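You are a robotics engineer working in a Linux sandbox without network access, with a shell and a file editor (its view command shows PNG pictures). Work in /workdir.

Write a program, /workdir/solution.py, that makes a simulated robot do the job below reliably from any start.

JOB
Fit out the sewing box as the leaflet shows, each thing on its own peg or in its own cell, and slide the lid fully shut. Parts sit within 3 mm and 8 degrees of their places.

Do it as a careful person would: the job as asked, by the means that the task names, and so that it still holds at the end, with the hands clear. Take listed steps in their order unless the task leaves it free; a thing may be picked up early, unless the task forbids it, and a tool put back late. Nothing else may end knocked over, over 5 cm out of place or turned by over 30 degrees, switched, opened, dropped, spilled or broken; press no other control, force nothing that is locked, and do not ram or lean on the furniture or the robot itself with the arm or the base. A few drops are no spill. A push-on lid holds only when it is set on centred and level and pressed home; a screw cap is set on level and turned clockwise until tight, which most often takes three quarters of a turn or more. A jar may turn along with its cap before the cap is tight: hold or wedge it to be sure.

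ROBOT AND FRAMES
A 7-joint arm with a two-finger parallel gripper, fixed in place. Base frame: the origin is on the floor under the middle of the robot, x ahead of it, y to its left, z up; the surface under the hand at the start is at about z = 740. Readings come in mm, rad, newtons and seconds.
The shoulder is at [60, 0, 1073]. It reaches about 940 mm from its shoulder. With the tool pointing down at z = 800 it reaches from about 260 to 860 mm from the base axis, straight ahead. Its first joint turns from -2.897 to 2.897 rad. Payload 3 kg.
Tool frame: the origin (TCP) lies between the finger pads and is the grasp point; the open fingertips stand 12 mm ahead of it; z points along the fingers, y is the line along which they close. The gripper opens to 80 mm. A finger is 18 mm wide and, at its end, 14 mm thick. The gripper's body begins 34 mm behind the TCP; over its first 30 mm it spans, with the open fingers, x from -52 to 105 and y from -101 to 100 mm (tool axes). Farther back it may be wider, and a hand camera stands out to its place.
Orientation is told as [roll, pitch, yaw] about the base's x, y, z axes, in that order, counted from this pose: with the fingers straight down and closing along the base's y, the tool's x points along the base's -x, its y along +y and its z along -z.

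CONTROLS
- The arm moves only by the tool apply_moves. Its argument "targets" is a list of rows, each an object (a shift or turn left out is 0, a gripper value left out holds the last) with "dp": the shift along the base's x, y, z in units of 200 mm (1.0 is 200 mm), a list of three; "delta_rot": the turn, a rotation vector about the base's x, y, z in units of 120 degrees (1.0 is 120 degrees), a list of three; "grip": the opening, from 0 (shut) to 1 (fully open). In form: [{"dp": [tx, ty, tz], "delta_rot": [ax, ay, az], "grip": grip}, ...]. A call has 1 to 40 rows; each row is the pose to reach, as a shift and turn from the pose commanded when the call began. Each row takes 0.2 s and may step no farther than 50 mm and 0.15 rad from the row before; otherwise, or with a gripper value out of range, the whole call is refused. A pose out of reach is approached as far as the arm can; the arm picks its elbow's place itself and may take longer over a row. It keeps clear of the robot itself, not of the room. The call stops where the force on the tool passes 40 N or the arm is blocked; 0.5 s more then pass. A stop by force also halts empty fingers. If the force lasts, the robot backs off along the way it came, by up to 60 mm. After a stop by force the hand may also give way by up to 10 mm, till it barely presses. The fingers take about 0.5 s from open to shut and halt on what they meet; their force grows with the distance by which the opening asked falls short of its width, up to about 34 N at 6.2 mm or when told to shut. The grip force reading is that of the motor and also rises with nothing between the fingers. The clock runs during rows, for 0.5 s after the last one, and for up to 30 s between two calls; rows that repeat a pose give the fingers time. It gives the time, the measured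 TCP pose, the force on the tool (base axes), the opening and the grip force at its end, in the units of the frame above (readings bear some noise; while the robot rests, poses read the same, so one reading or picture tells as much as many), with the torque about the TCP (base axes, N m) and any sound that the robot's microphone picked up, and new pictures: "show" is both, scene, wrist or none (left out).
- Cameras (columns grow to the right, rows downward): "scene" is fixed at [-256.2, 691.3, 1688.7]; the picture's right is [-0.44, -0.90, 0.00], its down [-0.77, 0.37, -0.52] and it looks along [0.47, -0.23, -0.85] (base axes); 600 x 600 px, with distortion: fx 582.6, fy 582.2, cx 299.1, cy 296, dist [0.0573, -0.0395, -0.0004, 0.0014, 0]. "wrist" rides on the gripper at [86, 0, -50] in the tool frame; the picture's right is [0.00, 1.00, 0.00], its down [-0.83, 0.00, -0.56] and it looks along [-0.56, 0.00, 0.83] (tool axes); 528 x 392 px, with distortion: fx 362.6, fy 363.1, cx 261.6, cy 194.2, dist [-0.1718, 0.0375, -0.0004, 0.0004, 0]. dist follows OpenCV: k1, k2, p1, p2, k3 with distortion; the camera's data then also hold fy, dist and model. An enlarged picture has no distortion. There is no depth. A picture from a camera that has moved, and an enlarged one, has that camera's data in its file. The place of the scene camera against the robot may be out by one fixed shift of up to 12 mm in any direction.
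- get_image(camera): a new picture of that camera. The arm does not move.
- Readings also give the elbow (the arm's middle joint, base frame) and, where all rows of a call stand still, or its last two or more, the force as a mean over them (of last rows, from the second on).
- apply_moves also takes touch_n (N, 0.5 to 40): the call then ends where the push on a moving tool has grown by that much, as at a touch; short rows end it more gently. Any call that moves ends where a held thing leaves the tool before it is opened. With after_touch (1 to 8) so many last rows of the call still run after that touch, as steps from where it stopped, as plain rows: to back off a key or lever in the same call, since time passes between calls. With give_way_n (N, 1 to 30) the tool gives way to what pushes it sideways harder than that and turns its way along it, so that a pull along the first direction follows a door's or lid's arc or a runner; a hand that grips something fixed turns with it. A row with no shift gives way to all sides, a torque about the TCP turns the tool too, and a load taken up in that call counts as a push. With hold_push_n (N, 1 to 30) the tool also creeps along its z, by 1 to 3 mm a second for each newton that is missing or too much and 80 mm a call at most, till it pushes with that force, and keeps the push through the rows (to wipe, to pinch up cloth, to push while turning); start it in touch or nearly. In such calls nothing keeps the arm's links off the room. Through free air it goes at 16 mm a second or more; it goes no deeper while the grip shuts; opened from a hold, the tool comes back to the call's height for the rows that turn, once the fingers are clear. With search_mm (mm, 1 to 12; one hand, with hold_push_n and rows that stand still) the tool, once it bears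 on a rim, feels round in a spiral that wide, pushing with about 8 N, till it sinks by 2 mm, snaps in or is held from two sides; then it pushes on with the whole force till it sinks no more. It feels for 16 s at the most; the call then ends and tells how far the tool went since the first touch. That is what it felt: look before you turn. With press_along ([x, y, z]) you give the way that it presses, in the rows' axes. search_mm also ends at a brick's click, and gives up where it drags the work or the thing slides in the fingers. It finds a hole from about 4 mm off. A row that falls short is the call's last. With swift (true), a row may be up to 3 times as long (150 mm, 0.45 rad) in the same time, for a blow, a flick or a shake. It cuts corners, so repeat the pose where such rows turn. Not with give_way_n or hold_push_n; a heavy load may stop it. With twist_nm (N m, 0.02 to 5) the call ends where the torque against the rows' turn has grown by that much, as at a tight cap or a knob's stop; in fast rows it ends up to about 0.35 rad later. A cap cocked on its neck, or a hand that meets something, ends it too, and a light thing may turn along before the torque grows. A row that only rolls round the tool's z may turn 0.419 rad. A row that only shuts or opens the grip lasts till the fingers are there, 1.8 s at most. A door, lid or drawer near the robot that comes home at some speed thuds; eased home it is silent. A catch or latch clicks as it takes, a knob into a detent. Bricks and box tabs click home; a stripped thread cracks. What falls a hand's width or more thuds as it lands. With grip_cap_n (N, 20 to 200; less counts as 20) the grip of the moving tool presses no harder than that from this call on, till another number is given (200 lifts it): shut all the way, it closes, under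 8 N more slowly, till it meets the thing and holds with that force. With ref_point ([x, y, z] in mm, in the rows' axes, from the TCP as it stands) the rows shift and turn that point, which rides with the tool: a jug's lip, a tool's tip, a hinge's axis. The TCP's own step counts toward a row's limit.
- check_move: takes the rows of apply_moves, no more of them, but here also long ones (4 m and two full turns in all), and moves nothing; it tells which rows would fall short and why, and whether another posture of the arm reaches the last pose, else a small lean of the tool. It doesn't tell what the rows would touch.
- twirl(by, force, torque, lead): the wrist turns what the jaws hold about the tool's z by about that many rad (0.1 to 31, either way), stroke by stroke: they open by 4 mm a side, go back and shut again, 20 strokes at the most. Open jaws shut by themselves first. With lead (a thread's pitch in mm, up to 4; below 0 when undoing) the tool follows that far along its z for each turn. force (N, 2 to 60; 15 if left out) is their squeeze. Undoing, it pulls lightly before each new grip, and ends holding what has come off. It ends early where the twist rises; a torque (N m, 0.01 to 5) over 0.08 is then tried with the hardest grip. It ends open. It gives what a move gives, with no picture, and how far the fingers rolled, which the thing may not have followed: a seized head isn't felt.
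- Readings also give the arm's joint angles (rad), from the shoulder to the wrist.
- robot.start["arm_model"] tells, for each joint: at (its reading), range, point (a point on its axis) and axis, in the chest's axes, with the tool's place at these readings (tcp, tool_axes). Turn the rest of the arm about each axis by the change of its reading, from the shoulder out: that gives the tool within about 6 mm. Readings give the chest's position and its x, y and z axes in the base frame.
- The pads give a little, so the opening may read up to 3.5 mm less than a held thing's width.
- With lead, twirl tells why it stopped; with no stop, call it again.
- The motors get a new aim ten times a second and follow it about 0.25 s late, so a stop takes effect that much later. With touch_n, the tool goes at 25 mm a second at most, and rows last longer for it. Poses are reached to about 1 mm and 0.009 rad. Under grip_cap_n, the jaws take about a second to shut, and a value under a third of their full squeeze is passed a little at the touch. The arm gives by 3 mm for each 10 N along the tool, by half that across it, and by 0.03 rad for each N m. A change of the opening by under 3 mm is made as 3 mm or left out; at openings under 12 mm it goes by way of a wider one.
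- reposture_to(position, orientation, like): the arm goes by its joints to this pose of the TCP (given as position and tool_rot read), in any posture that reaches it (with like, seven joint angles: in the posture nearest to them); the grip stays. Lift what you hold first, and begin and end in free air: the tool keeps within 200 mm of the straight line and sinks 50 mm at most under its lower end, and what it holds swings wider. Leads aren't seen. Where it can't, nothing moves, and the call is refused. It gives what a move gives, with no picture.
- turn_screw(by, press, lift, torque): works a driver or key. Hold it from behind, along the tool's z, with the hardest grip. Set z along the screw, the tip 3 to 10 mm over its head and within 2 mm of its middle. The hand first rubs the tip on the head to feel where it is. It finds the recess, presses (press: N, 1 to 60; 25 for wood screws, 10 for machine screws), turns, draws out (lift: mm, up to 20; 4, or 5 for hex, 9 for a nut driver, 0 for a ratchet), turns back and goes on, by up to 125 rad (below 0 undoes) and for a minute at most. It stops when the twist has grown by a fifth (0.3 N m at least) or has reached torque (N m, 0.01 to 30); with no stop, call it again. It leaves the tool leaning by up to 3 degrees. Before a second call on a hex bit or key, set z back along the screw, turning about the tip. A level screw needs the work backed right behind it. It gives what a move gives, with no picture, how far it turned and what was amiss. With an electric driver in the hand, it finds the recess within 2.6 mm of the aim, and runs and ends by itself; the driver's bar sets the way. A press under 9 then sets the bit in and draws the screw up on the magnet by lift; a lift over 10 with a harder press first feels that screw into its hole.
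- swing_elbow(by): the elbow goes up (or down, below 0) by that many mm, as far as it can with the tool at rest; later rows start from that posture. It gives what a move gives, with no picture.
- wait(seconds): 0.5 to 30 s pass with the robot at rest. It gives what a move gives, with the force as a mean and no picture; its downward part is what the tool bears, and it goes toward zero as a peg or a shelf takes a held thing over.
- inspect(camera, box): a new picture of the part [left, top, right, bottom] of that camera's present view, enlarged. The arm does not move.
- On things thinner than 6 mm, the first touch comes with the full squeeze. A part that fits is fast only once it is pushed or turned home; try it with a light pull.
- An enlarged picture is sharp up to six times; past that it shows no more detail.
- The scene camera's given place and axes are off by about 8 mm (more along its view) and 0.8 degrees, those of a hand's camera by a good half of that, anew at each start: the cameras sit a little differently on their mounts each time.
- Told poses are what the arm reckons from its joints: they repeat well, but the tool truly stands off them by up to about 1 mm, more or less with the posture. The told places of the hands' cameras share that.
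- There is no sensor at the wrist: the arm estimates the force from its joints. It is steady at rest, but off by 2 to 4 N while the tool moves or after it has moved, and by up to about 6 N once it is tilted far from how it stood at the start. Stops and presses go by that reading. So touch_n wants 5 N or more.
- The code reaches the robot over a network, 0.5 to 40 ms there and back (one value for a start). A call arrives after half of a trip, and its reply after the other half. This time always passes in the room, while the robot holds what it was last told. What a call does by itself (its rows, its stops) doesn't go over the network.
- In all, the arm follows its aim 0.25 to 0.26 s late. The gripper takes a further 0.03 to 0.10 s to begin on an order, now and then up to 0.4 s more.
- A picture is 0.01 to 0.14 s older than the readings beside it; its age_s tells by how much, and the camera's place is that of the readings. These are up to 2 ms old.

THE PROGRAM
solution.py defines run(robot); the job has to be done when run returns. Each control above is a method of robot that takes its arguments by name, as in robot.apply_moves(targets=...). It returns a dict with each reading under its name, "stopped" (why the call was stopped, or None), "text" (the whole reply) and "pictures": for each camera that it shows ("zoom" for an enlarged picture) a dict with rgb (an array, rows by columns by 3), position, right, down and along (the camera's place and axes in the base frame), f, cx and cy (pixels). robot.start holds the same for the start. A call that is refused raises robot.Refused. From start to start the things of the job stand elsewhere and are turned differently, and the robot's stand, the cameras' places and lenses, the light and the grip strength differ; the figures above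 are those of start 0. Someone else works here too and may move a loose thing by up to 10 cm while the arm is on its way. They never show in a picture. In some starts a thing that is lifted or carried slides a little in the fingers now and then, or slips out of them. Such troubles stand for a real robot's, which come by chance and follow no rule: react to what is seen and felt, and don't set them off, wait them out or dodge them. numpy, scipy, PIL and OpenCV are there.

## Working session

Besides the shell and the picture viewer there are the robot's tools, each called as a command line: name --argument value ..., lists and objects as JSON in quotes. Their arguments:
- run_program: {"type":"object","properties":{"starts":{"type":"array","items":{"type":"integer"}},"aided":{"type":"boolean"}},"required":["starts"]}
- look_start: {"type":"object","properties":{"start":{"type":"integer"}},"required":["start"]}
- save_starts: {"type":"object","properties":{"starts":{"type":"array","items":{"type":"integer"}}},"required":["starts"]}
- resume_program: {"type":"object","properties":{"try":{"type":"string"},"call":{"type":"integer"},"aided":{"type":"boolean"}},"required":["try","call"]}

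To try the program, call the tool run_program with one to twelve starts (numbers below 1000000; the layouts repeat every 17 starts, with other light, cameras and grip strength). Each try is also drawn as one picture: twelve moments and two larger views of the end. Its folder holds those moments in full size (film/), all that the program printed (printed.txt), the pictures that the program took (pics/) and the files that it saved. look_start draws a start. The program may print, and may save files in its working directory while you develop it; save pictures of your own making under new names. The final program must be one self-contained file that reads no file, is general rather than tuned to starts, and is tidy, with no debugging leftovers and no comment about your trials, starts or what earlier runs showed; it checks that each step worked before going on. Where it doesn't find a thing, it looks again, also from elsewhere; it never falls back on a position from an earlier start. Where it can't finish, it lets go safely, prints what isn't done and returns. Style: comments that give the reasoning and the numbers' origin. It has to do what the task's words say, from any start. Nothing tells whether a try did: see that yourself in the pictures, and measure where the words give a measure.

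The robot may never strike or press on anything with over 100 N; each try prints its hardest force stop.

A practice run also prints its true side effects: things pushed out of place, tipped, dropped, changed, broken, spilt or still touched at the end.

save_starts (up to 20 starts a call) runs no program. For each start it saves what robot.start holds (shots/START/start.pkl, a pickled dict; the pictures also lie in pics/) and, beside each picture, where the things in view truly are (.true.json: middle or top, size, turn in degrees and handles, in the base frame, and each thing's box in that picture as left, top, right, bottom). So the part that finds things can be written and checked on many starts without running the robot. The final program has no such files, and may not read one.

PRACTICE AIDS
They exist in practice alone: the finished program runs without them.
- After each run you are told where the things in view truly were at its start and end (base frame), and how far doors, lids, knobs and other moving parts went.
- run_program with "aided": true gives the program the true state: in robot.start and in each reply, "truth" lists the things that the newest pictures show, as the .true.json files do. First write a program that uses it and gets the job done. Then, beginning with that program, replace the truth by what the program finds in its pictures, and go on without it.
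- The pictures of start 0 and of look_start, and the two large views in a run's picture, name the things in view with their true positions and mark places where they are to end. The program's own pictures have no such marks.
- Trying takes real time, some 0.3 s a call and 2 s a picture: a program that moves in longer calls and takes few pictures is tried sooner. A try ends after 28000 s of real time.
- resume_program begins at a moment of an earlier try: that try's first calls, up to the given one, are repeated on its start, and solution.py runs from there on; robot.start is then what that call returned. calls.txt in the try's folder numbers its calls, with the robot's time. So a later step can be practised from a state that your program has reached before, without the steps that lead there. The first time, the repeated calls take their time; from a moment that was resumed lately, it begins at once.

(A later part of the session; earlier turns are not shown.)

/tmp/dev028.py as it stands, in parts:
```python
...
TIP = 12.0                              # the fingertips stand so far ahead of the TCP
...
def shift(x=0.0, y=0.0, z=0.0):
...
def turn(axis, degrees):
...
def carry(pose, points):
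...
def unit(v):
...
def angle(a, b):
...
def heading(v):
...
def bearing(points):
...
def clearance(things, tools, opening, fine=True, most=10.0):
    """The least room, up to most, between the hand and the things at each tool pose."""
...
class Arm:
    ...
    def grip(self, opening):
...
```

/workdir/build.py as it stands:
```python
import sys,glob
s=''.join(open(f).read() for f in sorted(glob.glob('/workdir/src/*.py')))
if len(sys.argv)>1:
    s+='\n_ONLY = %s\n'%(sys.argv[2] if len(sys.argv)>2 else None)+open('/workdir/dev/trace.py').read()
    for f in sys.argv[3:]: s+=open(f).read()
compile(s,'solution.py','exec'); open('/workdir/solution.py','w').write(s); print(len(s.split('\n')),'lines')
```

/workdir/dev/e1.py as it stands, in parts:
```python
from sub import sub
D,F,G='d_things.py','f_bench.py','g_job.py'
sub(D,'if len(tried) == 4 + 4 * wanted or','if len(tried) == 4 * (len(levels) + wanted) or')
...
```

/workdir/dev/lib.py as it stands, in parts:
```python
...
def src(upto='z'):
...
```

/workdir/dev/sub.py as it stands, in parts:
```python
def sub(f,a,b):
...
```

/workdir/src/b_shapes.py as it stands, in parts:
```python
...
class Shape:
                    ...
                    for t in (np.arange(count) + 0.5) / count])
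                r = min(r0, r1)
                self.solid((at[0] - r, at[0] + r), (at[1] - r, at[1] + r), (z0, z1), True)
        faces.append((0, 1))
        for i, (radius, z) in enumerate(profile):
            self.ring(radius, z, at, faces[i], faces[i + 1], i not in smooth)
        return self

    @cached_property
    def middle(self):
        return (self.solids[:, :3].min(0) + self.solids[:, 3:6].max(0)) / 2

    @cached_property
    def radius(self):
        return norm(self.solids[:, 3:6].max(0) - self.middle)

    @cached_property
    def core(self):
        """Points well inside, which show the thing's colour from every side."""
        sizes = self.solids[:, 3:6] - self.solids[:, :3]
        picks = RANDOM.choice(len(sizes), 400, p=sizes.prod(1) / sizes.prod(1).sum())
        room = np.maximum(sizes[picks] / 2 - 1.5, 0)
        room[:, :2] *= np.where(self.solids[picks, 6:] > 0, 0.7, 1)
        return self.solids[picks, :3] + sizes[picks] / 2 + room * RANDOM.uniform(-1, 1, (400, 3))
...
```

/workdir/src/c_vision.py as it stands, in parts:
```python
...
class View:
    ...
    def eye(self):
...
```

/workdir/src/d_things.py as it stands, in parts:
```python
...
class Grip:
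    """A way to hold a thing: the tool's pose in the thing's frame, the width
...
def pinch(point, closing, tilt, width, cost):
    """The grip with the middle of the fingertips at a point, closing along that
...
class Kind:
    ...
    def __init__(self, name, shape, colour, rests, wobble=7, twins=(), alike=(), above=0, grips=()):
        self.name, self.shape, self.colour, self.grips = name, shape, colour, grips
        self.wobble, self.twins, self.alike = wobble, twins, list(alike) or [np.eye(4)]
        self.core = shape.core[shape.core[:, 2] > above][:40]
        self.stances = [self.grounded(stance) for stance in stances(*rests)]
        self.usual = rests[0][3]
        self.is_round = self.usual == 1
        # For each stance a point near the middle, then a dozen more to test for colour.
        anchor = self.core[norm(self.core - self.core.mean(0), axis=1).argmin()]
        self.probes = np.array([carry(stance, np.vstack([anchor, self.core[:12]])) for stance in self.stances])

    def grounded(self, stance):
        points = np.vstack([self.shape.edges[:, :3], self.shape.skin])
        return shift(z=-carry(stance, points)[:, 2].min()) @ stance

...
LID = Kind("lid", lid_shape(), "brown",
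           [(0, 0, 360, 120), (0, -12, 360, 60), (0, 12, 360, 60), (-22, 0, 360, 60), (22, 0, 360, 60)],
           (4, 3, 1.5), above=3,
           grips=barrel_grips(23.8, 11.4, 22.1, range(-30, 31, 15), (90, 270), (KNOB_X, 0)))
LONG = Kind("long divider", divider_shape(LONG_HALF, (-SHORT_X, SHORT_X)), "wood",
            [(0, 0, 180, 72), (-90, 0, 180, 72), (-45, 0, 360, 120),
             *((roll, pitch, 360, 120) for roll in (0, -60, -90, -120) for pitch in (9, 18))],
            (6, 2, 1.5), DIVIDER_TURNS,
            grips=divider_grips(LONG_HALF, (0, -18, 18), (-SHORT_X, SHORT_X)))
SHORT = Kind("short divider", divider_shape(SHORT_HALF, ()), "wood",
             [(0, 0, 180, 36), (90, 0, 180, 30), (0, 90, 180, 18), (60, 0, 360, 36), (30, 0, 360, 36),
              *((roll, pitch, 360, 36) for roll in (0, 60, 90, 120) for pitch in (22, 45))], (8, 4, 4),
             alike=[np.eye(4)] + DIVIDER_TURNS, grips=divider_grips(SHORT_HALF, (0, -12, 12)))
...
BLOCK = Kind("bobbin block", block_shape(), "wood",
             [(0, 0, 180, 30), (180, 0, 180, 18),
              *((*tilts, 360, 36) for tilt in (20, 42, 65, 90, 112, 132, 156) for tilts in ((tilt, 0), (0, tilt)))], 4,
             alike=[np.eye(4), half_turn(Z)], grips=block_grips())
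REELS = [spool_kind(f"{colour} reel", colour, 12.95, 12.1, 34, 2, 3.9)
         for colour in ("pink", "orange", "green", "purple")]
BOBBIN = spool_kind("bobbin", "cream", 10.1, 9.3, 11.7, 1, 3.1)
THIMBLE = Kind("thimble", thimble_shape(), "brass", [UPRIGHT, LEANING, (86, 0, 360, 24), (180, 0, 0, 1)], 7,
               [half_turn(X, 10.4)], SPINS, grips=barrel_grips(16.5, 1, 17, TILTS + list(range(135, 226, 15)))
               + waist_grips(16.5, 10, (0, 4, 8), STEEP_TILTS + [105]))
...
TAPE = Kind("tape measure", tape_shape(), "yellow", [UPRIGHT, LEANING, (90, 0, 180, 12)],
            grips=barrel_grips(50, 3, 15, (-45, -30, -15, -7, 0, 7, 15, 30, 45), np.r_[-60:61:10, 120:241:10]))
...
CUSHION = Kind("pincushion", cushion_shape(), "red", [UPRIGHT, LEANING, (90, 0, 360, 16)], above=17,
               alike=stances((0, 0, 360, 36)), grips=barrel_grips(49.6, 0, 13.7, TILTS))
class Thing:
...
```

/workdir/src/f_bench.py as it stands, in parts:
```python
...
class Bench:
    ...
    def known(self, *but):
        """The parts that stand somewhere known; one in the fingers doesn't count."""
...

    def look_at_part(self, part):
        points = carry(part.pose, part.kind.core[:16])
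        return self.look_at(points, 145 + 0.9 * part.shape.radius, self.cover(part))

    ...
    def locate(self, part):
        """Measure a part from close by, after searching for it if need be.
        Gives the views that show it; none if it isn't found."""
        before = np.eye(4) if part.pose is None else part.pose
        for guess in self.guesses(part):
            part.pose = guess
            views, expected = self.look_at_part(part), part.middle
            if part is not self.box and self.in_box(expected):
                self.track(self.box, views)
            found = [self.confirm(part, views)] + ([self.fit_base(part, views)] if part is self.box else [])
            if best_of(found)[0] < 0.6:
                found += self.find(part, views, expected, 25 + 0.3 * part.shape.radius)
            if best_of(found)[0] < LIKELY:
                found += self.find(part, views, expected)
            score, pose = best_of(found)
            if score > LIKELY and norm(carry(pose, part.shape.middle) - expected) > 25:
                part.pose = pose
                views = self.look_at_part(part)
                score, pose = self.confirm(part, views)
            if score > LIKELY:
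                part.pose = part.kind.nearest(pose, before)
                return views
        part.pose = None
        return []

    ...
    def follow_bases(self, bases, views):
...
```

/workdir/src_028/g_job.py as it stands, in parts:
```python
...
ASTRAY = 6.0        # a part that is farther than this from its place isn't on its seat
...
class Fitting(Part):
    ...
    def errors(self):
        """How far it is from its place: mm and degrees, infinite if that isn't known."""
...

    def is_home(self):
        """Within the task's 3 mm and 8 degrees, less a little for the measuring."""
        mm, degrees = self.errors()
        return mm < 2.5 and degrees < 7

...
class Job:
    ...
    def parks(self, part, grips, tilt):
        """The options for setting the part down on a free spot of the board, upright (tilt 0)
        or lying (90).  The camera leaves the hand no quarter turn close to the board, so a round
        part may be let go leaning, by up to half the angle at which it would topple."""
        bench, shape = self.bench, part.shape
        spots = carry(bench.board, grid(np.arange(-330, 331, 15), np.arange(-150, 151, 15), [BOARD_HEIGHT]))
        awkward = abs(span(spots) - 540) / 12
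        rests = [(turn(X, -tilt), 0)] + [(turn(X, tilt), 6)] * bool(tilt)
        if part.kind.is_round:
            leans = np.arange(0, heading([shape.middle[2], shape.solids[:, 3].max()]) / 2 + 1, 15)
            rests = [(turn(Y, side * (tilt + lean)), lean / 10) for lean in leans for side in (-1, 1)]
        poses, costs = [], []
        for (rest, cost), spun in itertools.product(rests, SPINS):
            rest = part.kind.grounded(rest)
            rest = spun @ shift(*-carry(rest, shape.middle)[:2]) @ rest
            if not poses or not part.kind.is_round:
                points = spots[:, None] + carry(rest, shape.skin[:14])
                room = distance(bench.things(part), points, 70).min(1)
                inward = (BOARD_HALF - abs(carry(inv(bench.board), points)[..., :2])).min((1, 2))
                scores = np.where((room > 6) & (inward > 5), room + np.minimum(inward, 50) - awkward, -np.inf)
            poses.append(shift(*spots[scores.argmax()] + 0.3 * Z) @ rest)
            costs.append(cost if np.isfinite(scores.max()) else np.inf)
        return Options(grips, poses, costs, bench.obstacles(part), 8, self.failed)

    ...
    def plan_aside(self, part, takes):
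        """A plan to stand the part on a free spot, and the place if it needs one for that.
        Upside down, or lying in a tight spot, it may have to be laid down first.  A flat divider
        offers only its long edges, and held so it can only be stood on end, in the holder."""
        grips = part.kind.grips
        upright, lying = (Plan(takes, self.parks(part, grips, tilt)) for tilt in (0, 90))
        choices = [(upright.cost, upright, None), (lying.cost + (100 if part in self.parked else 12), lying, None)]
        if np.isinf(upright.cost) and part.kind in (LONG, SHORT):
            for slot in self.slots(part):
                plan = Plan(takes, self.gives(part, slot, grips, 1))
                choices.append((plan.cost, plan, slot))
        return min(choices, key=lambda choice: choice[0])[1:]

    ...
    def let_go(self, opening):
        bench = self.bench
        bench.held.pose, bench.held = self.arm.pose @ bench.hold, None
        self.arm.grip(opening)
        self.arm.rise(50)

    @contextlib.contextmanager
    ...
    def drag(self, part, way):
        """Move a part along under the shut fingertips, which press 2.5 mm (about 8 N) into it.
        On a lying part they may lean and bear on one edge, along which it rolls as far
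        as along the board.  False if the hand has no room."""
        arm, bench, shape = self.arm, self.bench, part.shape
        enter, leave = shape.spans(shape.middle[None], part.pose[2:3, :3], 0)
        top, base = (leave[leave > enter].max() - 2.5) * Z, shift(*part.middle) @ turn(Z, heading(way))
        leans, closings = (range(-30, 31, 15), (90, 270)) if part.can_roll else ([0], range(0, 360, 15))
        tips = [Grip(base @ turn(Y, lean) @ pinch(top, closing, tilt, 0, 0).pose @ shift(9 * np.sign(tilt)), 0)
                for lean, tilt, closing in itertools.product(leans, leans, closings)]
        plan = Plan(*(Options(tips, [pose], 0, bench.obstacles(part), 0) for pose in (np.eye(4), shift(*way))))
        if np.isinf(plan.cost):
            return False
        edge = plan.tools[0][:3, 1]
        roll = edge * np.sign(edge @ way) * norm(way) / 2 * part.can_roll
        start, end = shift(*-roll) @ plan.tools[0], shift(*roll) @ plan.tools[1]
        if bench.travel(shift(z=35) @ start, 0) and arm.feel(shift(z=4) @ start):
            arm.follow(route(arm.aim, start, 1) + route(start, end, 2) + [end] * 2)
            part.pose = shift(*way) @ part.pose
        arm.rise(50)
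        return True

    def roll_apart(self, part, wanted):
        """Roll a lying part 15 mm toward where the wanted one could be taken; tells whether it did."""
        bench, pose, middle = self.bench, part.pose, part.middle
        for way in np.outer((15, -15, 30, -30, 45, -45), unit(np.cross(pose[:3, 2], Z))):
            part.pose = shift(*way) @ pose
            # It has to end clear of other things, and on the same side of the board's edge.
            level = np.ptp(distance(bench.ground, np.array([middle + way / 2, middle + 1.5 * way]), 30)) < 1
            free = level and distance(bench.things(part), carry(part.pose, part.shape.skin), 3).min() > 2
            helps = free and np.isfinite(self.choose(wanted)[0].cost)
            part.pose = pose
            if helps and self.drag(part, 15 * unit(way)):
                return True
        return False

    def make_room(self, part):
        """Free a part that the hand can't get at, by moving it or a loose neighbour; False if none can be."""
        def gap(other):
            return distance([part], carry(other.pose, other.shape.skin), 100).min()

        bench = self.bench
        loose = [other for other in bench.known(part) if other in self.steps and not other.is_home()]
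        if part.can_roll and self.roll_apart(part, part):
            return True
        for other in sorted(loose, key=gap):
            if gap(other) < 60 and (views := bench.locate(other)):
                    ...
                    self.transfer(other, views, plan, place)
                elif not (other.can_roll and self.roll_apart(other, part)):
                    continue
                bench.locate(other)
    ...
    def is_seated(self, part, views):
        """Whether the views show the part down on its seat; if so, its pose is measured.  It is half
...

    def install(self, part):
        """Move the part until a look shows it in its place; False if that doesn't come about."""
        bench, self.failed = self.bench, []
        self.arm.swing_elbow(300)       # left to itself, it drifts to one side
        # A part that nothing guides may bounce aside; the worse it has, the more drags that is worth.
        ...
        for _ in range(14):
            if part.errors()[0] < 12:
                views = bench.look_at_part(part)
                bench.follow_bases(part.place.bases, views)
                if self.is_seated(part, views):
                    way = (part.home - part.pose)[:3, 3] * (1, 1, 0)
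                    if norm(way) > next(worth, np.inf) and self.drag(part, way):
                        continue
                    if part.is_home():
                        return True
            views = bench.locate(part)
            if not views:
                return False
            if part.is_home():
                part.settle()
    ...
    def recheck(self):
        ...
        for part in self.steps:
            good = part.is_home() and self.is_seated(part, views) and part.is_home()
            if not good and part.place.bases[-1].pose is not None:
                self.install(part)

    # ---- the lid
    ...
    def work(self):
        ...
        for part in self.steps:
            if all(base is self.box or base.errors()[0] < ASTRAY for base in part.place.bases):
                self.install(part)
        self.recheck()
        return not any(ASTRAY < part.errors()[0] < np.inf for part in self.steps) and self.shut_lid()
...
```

```bash
cd /workdir/dev && cat > ed4.py <<'EOF'
from sub import sub
# 1. grips that would strike the thing itself
sub('d_things.py','''        self.name, self.shape, self.colour, self.grips = name, shape, colour, grips
''','''        self.name, self.shape, self.colour, self.all_grips = name, shape, colour, grips
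''')
sub('d_things.py','''    def grounded(self, stance):
''','''    @cached_property
    def grips(self):
        """Those of its grips at which the open hand is clear of the thing itself."""
        itself = [Thing(self.shape, np.eye(4))]
        return [grip for grip in self.all_grips if clearance(itself, grip.pose[None], grip.width + 6)[0] > 0.3]

    def grounded(self, stance):
''')
# 2. seats
sub('f_bench.py','''    def look_at_part(self, part):
        points = carry(part.pose, part.kind.core[:16])
''','''    def look_at_part(self, part, pose):
        points = carry(pose, part.kind.core[:16])
''')
sub('f_bench.py','''            views, expected = self.look_at_part(part), part.middle
''','''            views, expected = self.look_at_part(part, guess), part.middle
''')
sub('f_bench.py','''                views = self.look_at_part(part)
                score, pose = self.confirm''','''                views = self.look_at_part(part, pose)
                score, pose = self.confirm''')
sub('g_job.py','''    def is_home(self):
''','''    def way_home(self):
        """The level shift that would bring it over its place."""
        return (carry(self.home, self.shape.middle) - self.middle) * (1, 1, 0)

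    def is_home(self):
''')
sub('g_job.py','''    def install(self, part):
        """Move the part until a look shows it in its place; False if that doesn't come about."""
        bench, self.failed = self.bench, []
''','''    def check_seat(self, part):
        views = self.bench.look_at_part(part, part.home)
        self.bench.follow_bases(part.place.bases, views)
        return self.is_seated(part, views)

    def install(self, part):
        """Move the part until a look shows it in its place; False if that doesn't come about."""
        bench, self.failed = self.bench, []
        needed = {SHORT: LONG, BOBBIN: BLOCK}.get(part.kind)      # what holds it has to be in first
        if any(other.kind is needed and other.errors()[0] > ASTRAY for other in self.steps):
            return False
''')
sub('g_job.py','''            if part.errors()[0] < 12:
                views = bench.look_at_part(part)
                bench.follow_bases(part.place.bases, views)
                if self.is_seated(part, views):
                    way = (part.home - part.pose)[:3, 3] * (1, 1, 0)
                    if norm(way) > next(worth, np.inf) and self.drag(part, way):
                        continue
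                    if part.is_home():
                        return True
            views = bench.locate(part)
            if not views:
                return False
''','''            if part.pose is not None and norm(part.way_home()) < 20 and self.check_seat(part):
                if norm(part.way_home()) > next(worth, np.inf) and self.drag(part, part.way_home()):
                    continue
                if part.is_home():
                    return True
            views = bench.locate(part)
            if not views:       # it may have fallen into its place, where little of it shows
                return self.check_seat(part) and part.is_home()
''')
sub('g_job.py','''            good = part.is_home() and self.is_seated(part, views) and part.is_home()
            if not good and part.place.bases[-1].pose is not None:
                self.install(part)
''','''            if not (part.is_home() and self.is_seated(part, views) and part.is_home()):
                self.install(part)
''')
sub('g_job.py','''            if all(base is self.box or base.errors()[0] < ASTRAY for base in part.place.bases):
                self.install(part)
''','''            self.install(part)
''')
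# 3. parks
sub('g_job.py','''            rests = [(turn(Y, side * (tilt + lean)), lean / 10) for lean in leans for side in (-1, 1)]
''','''            rests = [(turn(Y, side * (tilt + lean)), lean / 10) for lean in leans for side in (-1, 1)]
        elif part.kind is BLOCK and tilt:
            rests += [(turn(Y, side * tilt), 0) for side in (-1, 1)]
''')
sub('g_job.py','''        if np.isinf(upright.cost) and part.kind in (LONG, SHORT):
''','''        if np.isinf(upright.cost) and part.kind in (LONG, SHORT) and abs(part.pose[2, 0]) < 0.7:
''')
# 4. shifting
sub('g_job.py','''        On a lying part they may lean and bear on one edge, along which it rolls as far
        as along the board.  False if the hand has no room."""
''','''        Where they have to lean they bear on one edge, along which a lying part rolls
        as far as along the board.  False if the hand has no room."""
''')
sub('g_job.py','''        tips = [Grip(base @ turn(Y, lean) @ pinch(top, closing, tilt, 0, 0).pose @ shift(9 * np.sign(tilt)), 0)
                for lean, tilt, closing in itertools.product(leans, leans, closings)]
''','''        tips = [Grip(base @ turn(Y, lean) @ pinch(top, closing, tilt, 0, 0).pose @ shift(9 * np.sign(tilt)),
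                     0, 0 if part.can_roll else abs(tilt))
                for lean, tilt, closing in itertools.product(leans, (0, -15, 15, -30, 30, -50, 50), closings)]
''')
sub('g_job.py','''    def roll_apart(self, part, wanted):
        """Roll a lying part 15 mm toward where the wanted one could be taken; tells whether it did."""
        bench, pose, middle = self.bench, part.pose, part.middle
        for way in np.outer((15, -15, 30, -30, 45, -45), unit(np.cross(pose[:3, 2], Z))):
            part.pose = shift(*way) @ pose
''','''    def drag_apart(self, part, wanted):
        """Drag a part 15 mm toward where the wanted one could be taken; tells whether it did.
        A lying one goes the way that it rolls, any other one toward the robot if that will do."""
        bench, pose, middle = self.bench, part.pose, part.middle
        headings = (heading(pose[:3, 2]) + np.array([90, -90]) if part.can_roll
                    else bearing(middle) + np.array([180, 135, -135, 90, -90, 45, -45, 0]))
        for mm, degrees in itertools.product((15, 30, 45), headings):
            way = carry(turn(Z, degrees), mm * X)
            part.pose = shift(*way) @ pose
''')
sub('g_job.py','''        bench = self.bench
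        loose = [other for other in bench.known(part) if other in self.steps and not other.is_home()]
        if part.can_roll and self.roll_apart(part, part):
            return True
''','''        bench, (mm, degrees) = self.bench, part.errors()
        if mm < 20 and degrees < 7 and not part.place.guided:       # it is down in its own cell
            return self.drag(part, part.way_home())
        if self.drag_apart(part, part):
            return True
        loose = [other for other in bench.known(part) if other in self.steps and not other.is_home()]
''')
sub('g_job.py','''                elif not (other.can_roll and self.roll_apart(other, part)):
''','''                elif not self.drag_apart(other, part):
''')
EOF
python3 ed4.py && cd .. && python3 build.py && cd dev && cat > z1.py <<'EOF'
from lib import *
exec(src('z'))
import collections
for k in (LONG,SHORT,BLOCK,REELS[0],BOBBIN,THIMBLE,TAPE,CUSHION,LID):
    t=time.time(); g=k.grips; print(k.name,len(k.all_grips),len(g),f'{time.time()-t:.1f}s')
    bad=[x for x in k.all_grips if x not in g]
    if k in (LONG,BLOCK):
        c=collections.Counter((x.width,round(angle(x.pose[:3,2],-Z)),*np.round(carry(x.pose,(0,0,TIP))[[0,2]]).astype(int).tolist()) for x in bad if x.width!=34)
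        print(sorted(c.items()))
EOF
OMP_NUM_THREADS=1 timeout 300 python3 z1.py
```

```text
2369 lines
long divider 636 436 0.3s
[((5, 15, -18, 20), 2), ((5, 15, 18, 20), 2), ((5, 30, -18, 20), 3), ((5, 30, -18, 25), 3), ((5, 30, 0, 20), 2), ((5, 30, 0, 25), 2), ((5, 30, 18, 20), 3), ((5, 30, 18, 25), 3), ((5, 45, -18, 20), 4), ((5, 45, -18, 25), 4), ((5, 45, 0, 20), 4), ((5, 45, 0, 25), 4), ((5, 45, 18, 20), 4), ((5, 45, 18, 25), 4)]
short divider 600 600 0.3s
bobbin block 260 228 0.2s
[((36.2, 15, 0, 19), 8), ((36.2, 30, 0, 19), 8), ((43.2, 15, -16, 19), 4), ((43.2, 15, 16, 19), 4), ((43.2, 30, -16, 19), 4), ((43.2, 30, 16, 19), 4)]
pink reel 143 143 0.1s
bobbin 143 143 0.1s
thimble 234 234 0.1s
tape measure 1170 1170 0.5s
pincushion 55 55 0.0s
lid 50 50 0.0s
```

```bash
cd /workdir && python3 build.py dev None
```

```text
2472 lines
```

run_program --starts '[65,66,67,68,69,70,71,72,73,74,75,76]' --aided true

```text
start 65: the program ran to its end; ended at 978 s after 459 calls; force stops 0; side effects: none; picture: runs/031_start65/film.png
truly, at the start (base frame, mm): walnut sewing box middle [425.0, 566.0, 778.0], turned -45.0 degrees; long divider middle [152.0, 788.0, 766.0], turned -171.0 degrees; short divider middle [221.0, 716.0, 772.0], turned 45.0 degrees; short divider middle [257.0, 681.0, 772.0], turned 45.0 degrees; pink silk reel middle [521.0, 429.0, 766.0], turned -116.0 degrees; orange silk reel middle [758.0, 410.0, 752.0], turned -45.0 degrees; green silk reel middle [676.0, 404.0, 766.0], turned -144.0 degrees; purple silk reel middle [469.0, 679.0, 757.0], turned 30.0 degrees; brass thimble middle [622.0, 549.0, 750.0], turned -72.0 degrees; bobbin block middle [203.0, 598.0, 763.0], turned -93.0 degrees; cream bobbin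 middle [435.0, 257.0, 755.0], turned -123.0 degrees; cream bobbin middle [361.0, 298.0, 755.0], turned 70.0 degrees; cream bobbin middle [445.0, 373.0, 755.0], turned -13.0 degrees; cream bobbin middle [379.0, 259.0, 755.0], turned -100.0 degrees; red pincushion middle [-19.0, 653.0, 763.0], turned -52.0 degrees; round tape measure middle [497.0, 117.0, 755.0], turned -166.0 degrees
truly, at the end (base frame, mm): walnut sewing box middle [422.0, 568.0, 778.0], turned -45.0 degrees; long divider middle [431.0, 577.0, 771.0], turned -45.0 degrees; short divider middle [376.0, 574.0, 771.0], turned 45.0 degrees; short divider middle [429.0, 523.0, 771.0], turned 45.0 degrees; pink silk reel middle [392.0, 658.0, 771.0], turned -41.0 degrees; orange silk reel middle [422.0, 628.0, 771.0], turned -179.0 degrees; green silk reel middle [452.0, 598.0, 771.0], turned 171.0 degrees; purple silk reel middle [482.0, 569.0, 771.0], turned 45.0 degrees; brass thimble middle [511.0, 539.0, 780.0], turned -71.0 degrees; bobbin block middle [404.0, 549.0, 768.0], turned 137.0 degrees; cream bobbin middle [405.0, 573.0, 778.0], turned -154.0 degrees; cream bobbin middle [380.0, 546.0, 778.0], turned -20.0 degrees; cream bobbin middle [402.0, 524.0, 778.0], turned -88.0 degrees; cream bobbin middle [428.0, 551.0, 778.0], turned -20.0 degrees; red pincushion middle [350.0, 600.0, 772.0], turned -1.0 degrees; round tape measure middle [455.0, 495.0, 763.0], turned -44.0 degrees
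Done: all parts are in place and the lid is shut.

start 66: the program ran to its end; ended at 911 s after 431 calls; force stops 0; side effects: none; picture: runs/031_start66/film.png
truly, at the start (base frame, mm): walnut sewing box middle [651.0, 50.0, 778.0], turned -90.0 degrees; long divider middle [690.0, 333.0, 766.0], turned 92.0 degrees; short divider middle [613.0, 300.0, 772.0], turned 0.0 degrees; short divider middle [613.0, 250.0, 772.0], turned 0.0 degrees; pink silk reel middle [712.0, -107.0, 766.0], turned 49.0 degrees; orange silk reel middle [774.0, -33.0, 757.0], turned -168.0 degrees; green silk reel middle [776.0, -153.0, 757.0], turned -105.0 degrees; purple silk reel middle [850.0, -238.0, 757.0], turned 136.0 degrees; brass thimble middle [735.0, -233.0, 759.0], turned 36.0 degrees; bobbin block middle [410.0, 244.0, 763.0], turned -47.0 degrees; cream bobbin middle [462.0, -241.0, 755.0], turned 95.0 degrees; cream bobbin middle [499.0, -199.0, 755.0], turned 17.0 degrees; cream bobbin middle [426.0, -216.0, 755.0], turned -80.0 degrees; cream bobbin middle [458.0, -295.0, 755.0], turned -132.0 degrees; red pincushion middle [472.0, 330.0, 767.0], turned 7.0 degrees; round tape measure middle [380.0, -321.0, 755.0], turned -57.0 degrees
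truly, at the end (base frame, mm): walnut sewing box middle [651.0, 50.0, 778.0], turned -90.0 degrees; long divider middle [664.0, 50.0, 771.0], turned -90.0 degrees; short divider middle [623.0, 87.0, 771.0], turned 0.0 degrees; short divider middle [624.0, 13.0, 771.0], turned 0.0 degrees; pink silk reel middle [694.0, 134.0, 771.0], turned 75.0 degrees; orange silk reel middle [694.0, 93.0, 771.0], turned -153.0 degrees; green silk reel middle [694.0, 50.0, 771.0], turned -90.0 degrees; purple silk reel middle [694.0, 8.0, 771.0], turned 121.0 degrees; brass thimble middle [694.0, -34.0, 780.0], turned 66.0 degrees; bobbin block middle [624.0, 50.0, 768.0], turned -90.0 degrees; cream bobbin middle [605.0, 65.0, 778.0], turned 45.0 degrees; cream bobbin middle [605.0, 34.0, 778.0], turned -121.0 degrees; cream bobbin middle [643.0, 65.0, 778.0], turned -122.0 degrees; cream bobbin middle [643.0, 34.0, 778.0], turned -59.0 degrees; red pincushion middle [623.0, 125.0, 772.0], turned -23.0 degrees; round tape measure middle [624.0, -26.0, 763.0], turned -90.0 degrees
Done: all parts are in place and the lid is shut.

start 67: the program ran to its end; ended at 1015 s after 487 calls; force stops 0; side effects: none; picture: runs/031_start67/film.png
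truly, at the start (base frame, mm): walnut sewing box middle [528.0, 588.0, 778.0], turned -59.0 degrees; long divider middle [258.0, 750.0, 772.0], turned 45.0 degrees; short divider middle [292.0, 716.0, 772.0], turned 45.0 degrees; short divider middle [327.0, 681.0, 772.0], turned 45.0 degrees; pink silk reel middle [718.0, 521.0, 757.0], turned 114.0 degrees; orange silk reel middle [762.0, 476.0, 752.0], turned -45.0 degrees; green silk reel middle [642.0, 468.0, 766.0], turned -168.0 degrees; purple silk reel middle [788.0, 451.0, 752.0], turned 138.0 degrees; brass thimble middle [798.0, 365.0, 759.0], turned -85.0 degrees; bobbin block middle [245.0, 568.0, 763.0], turned 153.0 degrees; cream bobbin middle [466.0, 271.0, 755.0], turned -33.0 degrees; cream bobbin middle [561.0, 233.0, 755.0], turned 166.0 degrees; cream bobbin middle [415.0, 242.0, 749.0], turned 129.0 degrees; cream bobbin middle [503.0, 288.0, 755.0], turned -38.0 degrees; red pincushion middle [87.0, 801.0, 758.0], turned 142.0 degrees; round tape measure middle [588.0, 144.0, 757.0], turned -166.0 degrees
truly, at the end (base frame, mm): walnut sewing box middle [526.0, 588.0, 778.0], turned -58.0 degrees; long divider middle [537.0, 595.0, 771.0], turned -58.0 degrees; short divider middle [483.0, 605.0, 771.0], turned 32.0 degrees; short divider middle [523.0, 543.0, 771.0], turned 32.0 degrees; pink silk reel middle [519.0, 683.0, 771.0], turned 161.0 degrees; orange silk reel middle [541.0, 647.0, 771.0], turned 126.0 degrees; green silk reel middle [562.0, 611.0, 771.0], turned 118.0 degrees; purple silk reel middle [585.0, 576.0, 771.0], turned 35.0 degrees; brass thimble middle [607.0, 539.0, 780.0], turned -98.0 degrees; bobbin block middle [503.0, 573.0, 768.0], turned 119.0 degrees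; cream bobbin middle [512.0, 596.0, 778.0], turned -124.0 degrees; cream bobbin middle [527.0, 569.0, 778.0], turned -169.0 degrees; cream bobbin middle [494.0, 551.0, 778.0], turned -40.0 degrees; cream bobbin middle [479.0, 578.0, 778.0], turned -83.0 degrees; red pincushion middle [464.0, 637.0, 772.0], turned -146.0 degrees; round tape measure middle [542.0, 511.0, 763.0], turned -57.0 degrees
Done: all parts are in place and the lid is shut.

start 68: the program ran to its end; ended at 892 s after 432 calls; force stops 0; side effects: none; picture: runs/031_start68/film.png
truly, at the start (base frame, mm): walnut sewing box middle [352.0, 571.0, 778.0], turned -45.0 degrees; long divider middle [45.0, 808.0, 757.0], turned -136.0 degrees; short divider middle [147.0, 719.0, 772.0], turned 45.0 degrees; short divider middle [183.0, 684.0, 772.0], turned 45.0 degrees; pink silk reel middle [584.0, 426.0, 766.0], turned -177.0 degrees; orange silk reel middle [483.0, 467.0, 766.0], turned 160.0 degrees; green silk reel middle [521.0, 532.0, 766.0], turned 132.0 degrees; purple silk reel middle [556.0, 488.0, 766.0], turned 133.0 degrees; brass thimble middle [694.0, 485.0, 750.0], turned -154.0 degrees; bobbin block middle [44.0, 526.0, 763.0], turned -111.0 degrees; cream bobbin middle [477.0, 342.0, 755.0], turned -30.0 degrees; cream bobbin middle [364.0, 229.0, 755.0], turned -158.0 degrees; cream bobbin middle [277.0, 282.0, 755.0], turned 14.0 degrees; cream bobbin middle [321.0, 257.0, 755.0], turned 167.0 degrees; red pincushion middle [-68.0, 618.0, 767.0], turned -21.0 degrees; round tape measure middle [465.0, 176.0, 758.0], turned 50.0 degrees
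truly, at the end (base frame, mm): walnut sewing box middle [352.0, 570.0, 778.0], turned -45.0 degrees; long divider middle [360.0, 578.0, 771.0], turned -45.0 degrees; short divider middle [306.0, 576.0, 771.0], turned 45.0 degrees; short divider middle [359.0, 524.0, 771.0], turned -135.0 degrees; pink silk reel middle [322.0, 659.0, 771.0], turned 93.0 degrees; orange silk reel middle [352.0, 630.0, 771.0], turned -139.0 degrees; green silk reel middle [382.0, 600.0, 771.0], turned 177.0 degrees; purple silk reel middle [412.0, 570.0, 771.0], turned 148.0 degrees; brass thimble middle [441.0, 541.0, 780.0], turned 162.0 degrees; bobbin block middle [333.0, 550.0, 768.0], turned 133.0 degrees; cream bobbin middle [357.0, 551.0, 778.0], turned 23.0 degrees; cream bobbin middle [337.0, 574.0, 778.0], turned 142.0 degrees; cream bobbin middle [309.0, 549.0, 778.0], turned 159.0 degrees; cream bobbin middle [330.0, 525.0, 778.0], turned 105.0 degrees; red pincushion middle [279.0, 602.0, 772.0], turned 114.0 degrees; round tape measure middle [386.0, 498.0, 763.0], turned -44.0 degrees
Done: all parts are in place and the lid is shut.

start 69: the program ran to its end; ended at 962 s after 455 calls; force stops 0; side effects: none; picture: runs/031_start69/film.png
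truly, at the start (base frame, mm): walnut sewing box middle [390.0, 460.0, 778.0], turned -45.0 degrees; long divider middle [152.0, 644.0, 772.0], turned 45.0 degrees; short divider middle [186.0, 610.0, 772.0], turned 45.0 degrees; short divider middle [221.0, 575.0, 772.0], turned 45.0 degrees; pink silk reel middle [667.0, 254.0, 766.0], turned -7.0 degrees; orange silk reel middle [661.0, 353.0, 752.0], turned 123.0 degrees; green silk reel middle [796.0, 370.0, 757.0], turned -94.0 degrees; purple silk reel middle [503.0, 504.0, 757.0], turned -151.0 degrees; brass thimble middle [518.0, 311.0, 759.0], turned 33.0 degrees; bobbin block middle [146.0, 499.0, 763.0], turned 142.0 degrees; cream bobbin middle [327.0, 182.0, 755.0], turned -158.0 degrees; cream bobbin middle [235.0, 214.0, 746.0], turned -59.0 degrees; cream bobbin middle [454.0, 198.0, 755.0], turned 127.0 degrees; cream bobbin middle [447.0, 18.0, 755.0], turned -136.0 degrees; red pincushion middle [22.0, 598.0, 767.0], turned -75.0 degrees; round tape measure middle [471.0, 132.0, 758.0], turned 53.0 degrees
truly, at the end (base frame, mm): walnut sewing box middle [388.0, 461.0, 778.0], turned -45.0 degrees; long divider middle [397.0, 470.0, 771.0], turned -45.0 degrees; short divider middle [342.0, 468.0, 771.0], turned 45.0 degrees; short divider middle [395.0, 416.0, 771.0], turned 45.0 degrees; pink silk reel middle [359.0, 551.0, 771.0], turned 113.0 degrees; orange silk reel middle [389.0, 522.0, 771.0], turned 158.0 degrees; green silk reel middle [418.0, 492.0, 771.0], turned -138.0 degrees; purple silk reel middle [448.0, 462.0, 771.0], turned -136.0 degrees; brass thimble middle [479.0, 433.0, 780.0], turned -87.0 degrees; bobbin block middle [370.0, 443.0, 768.0], turned -45.0 degrees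; cream bobbin middle [394.0, 446.0, 778.0], turned 57.0 degrees; cream bobbin middle [345.0, 441.0, 778.0], turned -73.0 degrees; cream bobbin middle [372.0, 467.0, 778.0], turned 99.0 degrees; cream bobbin middle [367.0, 418.0, 778.0], turned 179.0 degrees; red pincushion middle [314.0, 495.0, 772.0], turned 169.0 degrees; round tape measure middle [422.0, 389.0, 763.0], turned -44.0 degrees
Done: all parts are in place and the lid is shut.

start 70: the program ran to its end; ended at 940 s after 445 calls; force stops 0; side effects: none; picture: runs/031_start70/film.png
truly, at the start (base frame, mm): walnut sewing box middle [460.0, 531.0, 778.0], turned -45.0 degrees; long divider middle [190.0, 725.0, 766.0], turned -115.0 degrees; short divider middle [257.0, 681.0, 772.0], turned 45.0 degrees; short divider middle [292.0, 646.0, 772.0], turned 45.0 degrees; pink silk reel middle [601.0, 341.0, 766.0], turned 157.0 degrees; orange silk reel middle [786.0, 407.0, 757.0], turned 26.0 degrees; green silk reel middle [634.0, 424.0, 766.0], turned -128.0 degrees; purple silk reel middle [649.0, 475.0, 766.0], turned -148.0 degrees; brass thimble middle [737.0, 471.0, 750.0], turned 13.0 degrees; bobbin block middle [156.0, 537.0, 763.0], turned -154.0 degrees; cream bobbin middle [270.0, 540.0, 755.0], turned -18.0 degrees; cream bobbin middle [535.0, 257.0, 755.0], turned 69.0 degrees; cream bobbin middle [372.0, 210.0, 749.0], turned -43.0 degrees; cream bobbin middle [534.0, 364.0, 755.0], turned 71.0 degrees; red pincushion middle [66.0, 630.0, 767.0], turned 153.0 degrees; round tape measure middle [421.0, 259.0, 758.0], turned 40.0 degrees
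truly, at the end (base frame, mm): walnut sewing box middle [459.0, 532.0, 778.0], turned -45.0 degrees; long divider middle [467.0, 541.0, 771.0], turned -45.0 degrees; short divider middle [413.0, 539.0, 771.0], turned 45.0 degrees; short divider middle [466.0, 487.0, 771.0], turned 46.0 degrees; pink silk reel middle [429.0, 622.0, 771.0], turned -113.0 degrees; orange silk reel middle [459.0, 592.0, 771.0], turned 70.0 degrees; green silk reel middle [489.0, 563.0, 771.0], turned 128.0 degrees; purple silk reel middle [519.0, 533.0, 771.0], turned -74.0 degrees; brass thimble middle [549.0, 504.0, 780.0], turned -17.0 degrees; bobbin block middle [441.0, 513.0, 768.0], turned 137.0 degrees; cream bobbin middle [417.0, 510.0, 778.0], turned -107.0 degrees; cream bobbin middle [442.0, 537.0, 778.0], turned 131.0 degrees; cream bobbin middle [439.0, 489.0, 778.0], turned -22.0 degrees; cream bobbin middle [466.0, 517.0, 778.0], turned -50.0 degrees; red pincushion middle [387.0, 567.0, 772.0], turned 59.0 degrees; round tape measure middle [493.0, 460.0, 763.0], turned -44.0 degrees
Done: all parts are in place and the lid is shut.

start 71: the program ran to its end; ended at 907 s after 454 calls; force stops 0; side effects: none; picture: runs/031_start71/film.png
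truly, at the start (base frame, mm): walnut sewing box middle [460.0, 531.0, 778.0], turned -45.0 degrees; long divider middle [223.0, 715.0, 772.0], turned 45.0 degrees; short divider middle [257.0, 681.0, 772.0], turned 45.0 degrees; short divider middle [292.0, 646.0, 772.0], turned 45.0 degrees; pink silk reel middle [588.0, 574.0, 757.0], turned 151.0 degrees; orange silk reel middle [720.0, 455.0, 757.0], turned -47.0 degrees; green silk reel middle [787.0, 360.0, 757.0], turned -32.0 degrees; purple silk reel middle [551.0, 620.0, 752.0], turned -37.0 degrees; brass thimble middle [703.0, 373.0, 759.0], turned -127.0 degrees; bobbin block middle [171.0, 512.0, 763.0], turned 73.0 degrees; cream bobbin middle [483.0, 250.0, 755.0], turned 127.0 degrees; cream bobbin middle [550.0, 356.0, 755.0], turned -53.0 degrees; cream bobbin middle [503.0, 302.0, 755.0], turned 71.0 degrees; cream bobbin middle [439.0, 227.0, 755.0], turned -16.0 degrees; red pincushion middle [116.0, 752.0, 758.0], turned -29.0 degrees; round tape measure middle [573.0, 160.0, 758.0], turned 164.0 degrees
truly, at the end (base frame, mm): walnut sewing box middle [458.0, 531.0, 778.0], turned -45.0 degrees; long divider middle [467.0, 540.0, 771.0], turned -45.0 degrees; short divider middle [413.0, 538.0, 771.0], turned 45.0 degrees; short divider middle [465.0, 486.0, 771.0], turned 45.0 degrees; pink silk reel middle [429.0, 621.0, 771.0], turned -163.0 degrees; orange silk reel middle [459.0, 592.0, 771.0], turned -16.0 degrees; green silk reel middle [489.0, 562.0, 771.0], turned 13.0 degrees; purple silk reel middle [519.0, 532.0, 771.0], turned 99.0 degrees; brass thimble middle [548.0, 503.0, 780.0], turned -128.0 degrees; bobbin block middle [438.0, 511.0, 768.0], turned -46.0 degrees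; cream bobbin middle [440.0, 536.0, 778.0], turned 140.0 degrees; cream bobbin middle [434.0, 487.0, 778.0], turned -144.0 degrees; cream bobbin middle [413.0, 510.0, 778.0], turned 10.0 degrees; cream bobbin middle [462.0, 514.0, 778.0], turned 61.0 degrees; red pincushion middle [386.0, 565.0, 772.0], turned 6.0 degrees; round tape measure middle [492.0, 459.0, 763.0], turned -44.0 degrees
Done: all parts are in place and the lid is shut.

start 72: the program ran to its end; ended at 964 s after 478 calls; force stops 0; side effects: none; picture: runs/031_start72/film.png
truly, at the start (base frame, mm): walnut sewing box middle [460.0, 460.0, 778.0], turned -45.0 degrees; long divider middle [223.0, 644.0, 772.0], turned 45.0 degrees; short divider middle [257.0, 610.0, 772.0], turned 45.0 degrees; short divider middle [292.0, 575.0, 772.0], turned 45.0 degrees; pink silk reel middle [586.0, 340.0, 766.0], turned 42.0 degrees; orange silk reel middle [666.0, 410.0, 757.0], turned -121.0 degrees; green silk reel middle [757.0, 330.0, 757.0], turned -98.0 degrees; purple silk reel middle [834.0, 349.0, 757.0], turned 65.0 degrees; brass thimble middle [750.0, 271.0, 759.0], turned -30.0 degrees; bobbin block middle [201.0, 486.0, 763.0], turned -92.0 degrees; cream bobbin middle [503.0, 289.0, 755.0], turned -111.0 degrees; cream bobbin middle [421.0, 170.0, 755.0], turned -162.0 degrees; cream bobbin middle [564.0, 103.0, 755.0], turned -159.0 degrees; cream bobbin middle [503.0, 19.0, 749.0], turned -51.0 degrees; red pincushion middle [84.0, 668.0, 758.0], turned -58.0 degrees; round tape measure middle [512.0, 137.0, 758.0], turned -109.0 degrees
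truly, at the end (base frame, mm): walnut sewing box middle [460.0, 461.0, 778.0], turned -45.0 degrees; long divider middle [469.0, 470.0, 771.0], turned -45.0 degrees; short divider middle [466.0, 415.0, 771.0], turned 45.0 degrees; short divider middle [414.0, 468.0, 771.0], turned 45.0 degrees; pink silk reel middle [431.0, 551.0, 771.0], turned 163.0 degrees; orange silk reel middle [460.0, 521.0, 771.0], turned -89.0 degrees; green silk reel middle [490.0, 491.0, 771.0], turned -9.0 degrees; purple silk reel middle [520.0, 462.0, 771.0], turned 110.0 degrees; brass thimble middle [550.0, 432.0, 780.0], turned -23.0 degrees; bobbin block middle [441.0, 442.0, 768.0], turned 135.0 degrees; cream bobbin middle [416.0, 439.0, 778.0], turned -42.0 degrees; cream bobbin middle [443.0, 466.0, 778.0], turned -176.0 degrees; cream bobbin middle [466.0, 444.0, 778.0], turned -4.0 degrees; cream bobbin middle [439.0, 418.0, 778.0], turned -128.0 degrees; red pincushion middle [387.0, 495.0, 772.0], turned 107.0 degrees; round tape measure middle [493.0, 388.0, 763.0], turned -45.0 degrees
Done: all parts are in place and the lid is shut.

start 73: the program ran to its end; ended at 904 s after 441 calls; force stops 0; side effects: none; picture: runs/031_start73/film.png
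truly, at the start (base frame, mm): walnut sewing box middle [385.0, 606.0, 778.0], turned -53.0 degrees; long divider middle [117.0, 750.0, 772.0], turned 45.0 degrees; short divider middle [151.0, 716.0, 772.0], turned 45.0 degrees; short divider middle [186.0, 681.0, 772.0], turned 45.0 degrees; pink silk reel middle [633.0, 357.0, 766.0], turned 124.0 degrees; orange silk reel middle [599.0, 500.0, 752.0], turned 139.0 degrees; green silk reel middle [424.0, 426.0, 766.0], turned -123.0 degrees; purple silk reel middle [486.0, 407.0, 766.0], turned -97.0 degrees; brass thimble middle [688.0, 466.0, 750.0], turned 80.0 degrees; bobbin block middle [134.0, 579.0, 763.0], turned -126.0 degrees; cream bobbin middle [270.0, 272.0, 755.0], turned -120.0 degrees; cream bobbin middle [407.0, 376.0, 755.0], turned -18.0 degrees; cream bobbin middle [328.0, 226.0, 755.0], turned -127.0 degrees; cream bobbin middle [338.0, 337.0, 755.0], turned -65.0 degrees; red pincushion middle [10.0, 552.0, 767.0], turned -98.0 degrees; round tape measure middle [425.0, 250.0, 758.0], turned 148.0 degrees
truly, at the end (base frame, mm): walnut sewing box middle [384.0, 608.0, 778.0], turned -53.0 degrees; long divider middle [394.0, 616.0, 771.0], turned -53.0 degrees; short divider middle [339.0, 621.0, 771.0], turned 37.0 degrees; short divider middle [385.0, 562.0, 771.0], turned 37.0 degrees; pink silk reel middle [368.0, 701.0, 771.0], turned 26.0 degrees; orange silk reel middle [393.0, 667.0, 771.0], turned -11.0 degrees; green silk reel middle [419.0, 634.0, 771.0], turned 170.0 degrees; purple silk reel middle [444.0, 600.0, 771.0], turned 151.0 degrees; brass thimble middle [469.0, 566.0, 780.0], turned 72.0 degrees; bobbin block middle [363.0, 592.0, 768.0], turned -53.0 degrees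; cream bobbin middle [358.0, 568.0, 778.0], turned -144.0 degrees; cream bobbin middle [339.0, 593.0, 778.0], turned -63.0 degrees; cream bobbin middle [369.0, 616.0, 778.0], turned 150.0 degrees; cream bobbin middle [387.0, 591.0, 778.0], turned -30.0 degrees; red pincushion middle [318.0, 652.0, 772.0], turned 19.0 degrees; round tape measure middle [408.0, 532.0, 763.0], turned -53.0 degrees
Done: all parts are in place and the lid is shut.

start 74: the program ran to its end; ended at 1165 s after 573 calls; force stops 0; side effects: none; picture: runs/031_start74/film.png
truly, at the start (base frame, mm): walnut sewing box middle [460.0, 531.0, 778.0], turned -45.0 degrees; long divider middle [175.0, 781.0, 752.0], turned 6.0 degrees; short divider middle [257.0, 681.0, 772.0], turned 45.0 degrees; short divider middle [292.0, 646.0, 772.0], turned 45.0 degrees; pink silk reel middle [735.0, 451.0, 757.0], turned -24.0 degrees; orange silk reel middle [545.0, 621.0, 757.0], turned -156.0 degrees; green silk reel middle [596.0, 582.0, 757.0], turned 91.0 degrees; purple silk reel middle [813.0, 456.0, 757.0], turned -83.0 degrees; brass thimble middle [773.0, 315.0, 748.0], turned -100.0 degrees; bobbin block middle [146.0, 462.0, 763.0], turned -134.0 degrees; cream bobbin middle [530.0, 132.0, 755.0], turned -101.0 degrees; cream bobbin middle [479.0, 214.0, 755.0], turned -133.0 degrees; cream bobbin middle [380.0, 243.0, 755.0], turned -43.0 degrees; cream bobbin middle [455.0, 129.0, 749.0], turned -40.0 degrees; red pincushion middle [17.0, 721.0, 758.0], turned 11.0 degrees; round tape measure middle [586.0, 152.0, 758.0], turned 131.0 degrees
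truly, at the end (base frame, mm): walnut sewing box middle [460.0, 531.0, 778.0], turned -45.0 degrees; long divider middle [469.0, 540.0, 771.0], turned -45.0 degrees; short divider middle [414.0, 538.0, 771.0], turned 45.0 degrees; short divider middle [467.0, 486.0, 771.0], turned 45.0 degrees; pink silk reel middle [431.0, 621.0, 771.0], turned 51.0 degrees; orange silk reel middle [461.0, 591.0, 771.0], turned -141.0 degrees; green silk reel middle [491.0, 562.0, 771.0], turned 106.0 degrees; purple silk reel middle [520.0, 532.0, 771.0], turned 23.0 degrees; brass thimble middle [550.0, 502.0, 780.0], turned -7.0 degrees; bobbin block middle [441.0, 513.0, 768.0], turned 135.0 degrees; cream bobbin middle [443.0, 538.0, 778.0], turned -169.0 degrees; cream bobbin middle [465.0, 515.0, 778.0], turned -69.0 degrees; cream bobbin middle [417.0, 511.0, 778.0], turned -117.0 degrees; cream bobbin middle [439.0, 489.0, 778.0], turned -140.0 degrees; red pincushion middle [388.0, 565.0, 772.0], turned 26.0 degrees; round tape measure middle [494.0, 459.0, 763.0], turned -44.0 degrees
Done: all parts are in place and the lid is shut.

start 75: the program ran to its end; ended at 954 s after 483 calls; force stops 0; side effects: none; picture: runs/031_start75/film.png
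truly, at the start (base frame, mm): walnut sewing box middle [814.0, 121.0, 778.0], turned -93.0 degrees; long divider middle [786.0, 401.0, 766.0], turned -89.0 degrees; short divider middle [713.0, 400.0, 772.0], turned 0.0 degrees; short divider middle [713.0, 350.0, 772.0], turned 0.0 degrees; pink silk reel middle [899.0, -99.0, 757.0], turned 61.0 degrees; orange silk reel middle [800.0, -195.0, 766.0], turned -55.0 degrees; green silk reel middle [816.0, -56.0, 766.0], turned -139.0 degrees; purple silk reel middle [755.0, -71.0, 766.0], turned 156.0 degrees; brass thimble middle [862.0, -38.0, 750.0], turned 130.0 degrees; bobbin block middle [505.0, 357.0, 763.0], turned -14.0 degrees; cream bobbin middle [550.0, -218.0, 750.0], turned -154.0 degrees; cream bobbin middle [509.0, -93.0, 755.0], turned -137.0 degrees; cream bobbin middle [570.0, -102.0, 755.0], turned -87.0 degrees; cream bobbin middle [470.0, -3.0, 751.0], turned 39.0 degrees; red pincushion middle [645.0, 493.0, 767.0], turned -176.0 degrees; round tape measure middle [474.0, -153.0, 757.0], turned 168.0 degrees
truly, at the end (base frame, mm): walnut sewing box middle [814.0, 122.0, 778.0], turned -93.0 degrees; long divider middle [826.0, 121.0, 771.0], turned -93.0 degrees; short divider middle [785.0, 87.0, 771.0], turned -3.0 degrees; short divider middle [788.0, 161.0, 771.0], turned -3.0 degrees; pink silk reel middle [861.0, 204.0, 771.0], turned 86.0 degrees; orange silk reel middle [859.0, 162.0, 771.0], turned -89.0 degrees; green silk reel middle [857.0, 120.0, 771.0], turned 173.0 degrees; purple silk reel middle [854.0, 78.0, 771.0], turned -170.0 degrees; brass thimble middle [852.0, 36.0, 780.0], turned 168.0 degrees; bobbin block middle [787.0, 124.0, 768.0], turned -93.0 degrees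; cream bobbin middle [767.0, 109.0, 778.0], turned -82.0 degrees; cream bobbin middle [806.0, 138.0, 778.0], turned -66.0 degrees; cream bobbin middle [805.0, 107.0, 778.0], turned -15.0 degrees; cream bobbin middle [769.0, 140.0, 778.0], turned -30.0 degrees; red pincushion middle [790.0, 198.0, 772.0], turned -60.0 degrees; round tape measure middle [783.0, 49.0, 763.0], turned -93.0 degrees
Done: all parts are in place and the lid is shut.

start 76: the program ran to its end; ended at 948 s after 476 calls; force stops 0; side effects: none; picture: runs/031_start76/film.png
truly, at the start (base frame, mm): walnut sewing box middle [390.0, 602.0, 778.0], turned -45.0 degrees; long divider middle [243.0, 829.0, 766.0], turned -50.0 degrees; short divider middle [186.0, 752.0, 772.0], turned 45.0 degrees; short divider middle [221.0, 716.0, 772.0], turned 45.0 degrees; pink silk reel middle [606.0, 453.0, 766.0], turned 179.0 degrees; orange silk reel middle [556.0, 414.0, 766.0], turned -93.0 degrees; green silk reel middle [720.0, 388.0, 752.0], turned -135.0 degrees; purple silk reel middle [628.0, 547.0, 752.0], turned -42.0 degrees; brass thimble middle [719.0, 507.0, 750.0], turned -84.0 degrees; bobbin block middle [148.0, 605.0, 763.0], turned -108.0 degrees; cream bobbin middle [273.0, 323.0, 751.0], turned 131.0 degrees; cream bobbin middle [455.0, 453.0, 755.0], turned 93.0 degrees; cream bobbin middle [382.0, 365.0, 755.0], turned 58.0 degrees; cream bobbin middle [324.0, 259.0, 749.0], turned -36.0 degrees; red pincushion middle [17.0, 758.0, 764.0], turned 74.0 degrees; round tape measure middle [430.0, 337.0, 758.0], turned -34.0 degrees
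truly, at the end (base frame, mm): walnut sewing box middle [389.0, 603.0, 778.0], turned -45.0 degrees; long divider middle [398.0, 612.0, 771.0], turned -45.0 degrees; short divider middle [396.0, 558.0, 771.0], turned -135.0 degrees; short divider middle [343.0, 610.0, 771.0], turned -135.0 degrees; pink silk reel middle [359.0, 693.0, 771.0], turned -76.0 degrees; orange silk reel middle [389.0, 663.0, 771.0], turned -139.0 degrees; green silk reel middle [419.0, 634.0, 771.0], turned -152.0 degrees; purple silk reel middle [449.0, 604.0, 771.0], turned -79.0 degrees; brass thimble middle [479.0, 574.0, 780.0], turned -99.0 degrees; bobbin block middle [370.0, 584.0, 768.0], turned 135.0 degrees; cream bobbin middle [345.0, 581.0, 778.0], turned 111.0 degrees; cream bobbin middle [373.0, 608.0, 778.0], turned 49.0 degrees; cream bobbin middle [394.0, 586.0, 778.0], turned 86.0 degrees; cream bobbin middle [367.0, 559.0, 778.0], turned -69.0 degrees; red pincushion middle [316.0, 637.0, 772.0], turned 135.0 degrees; round tape measure middle [422.0, 531.0, 763.0], turned -44.0 degrees
Done: all parts are in place and the lid is shut.
```

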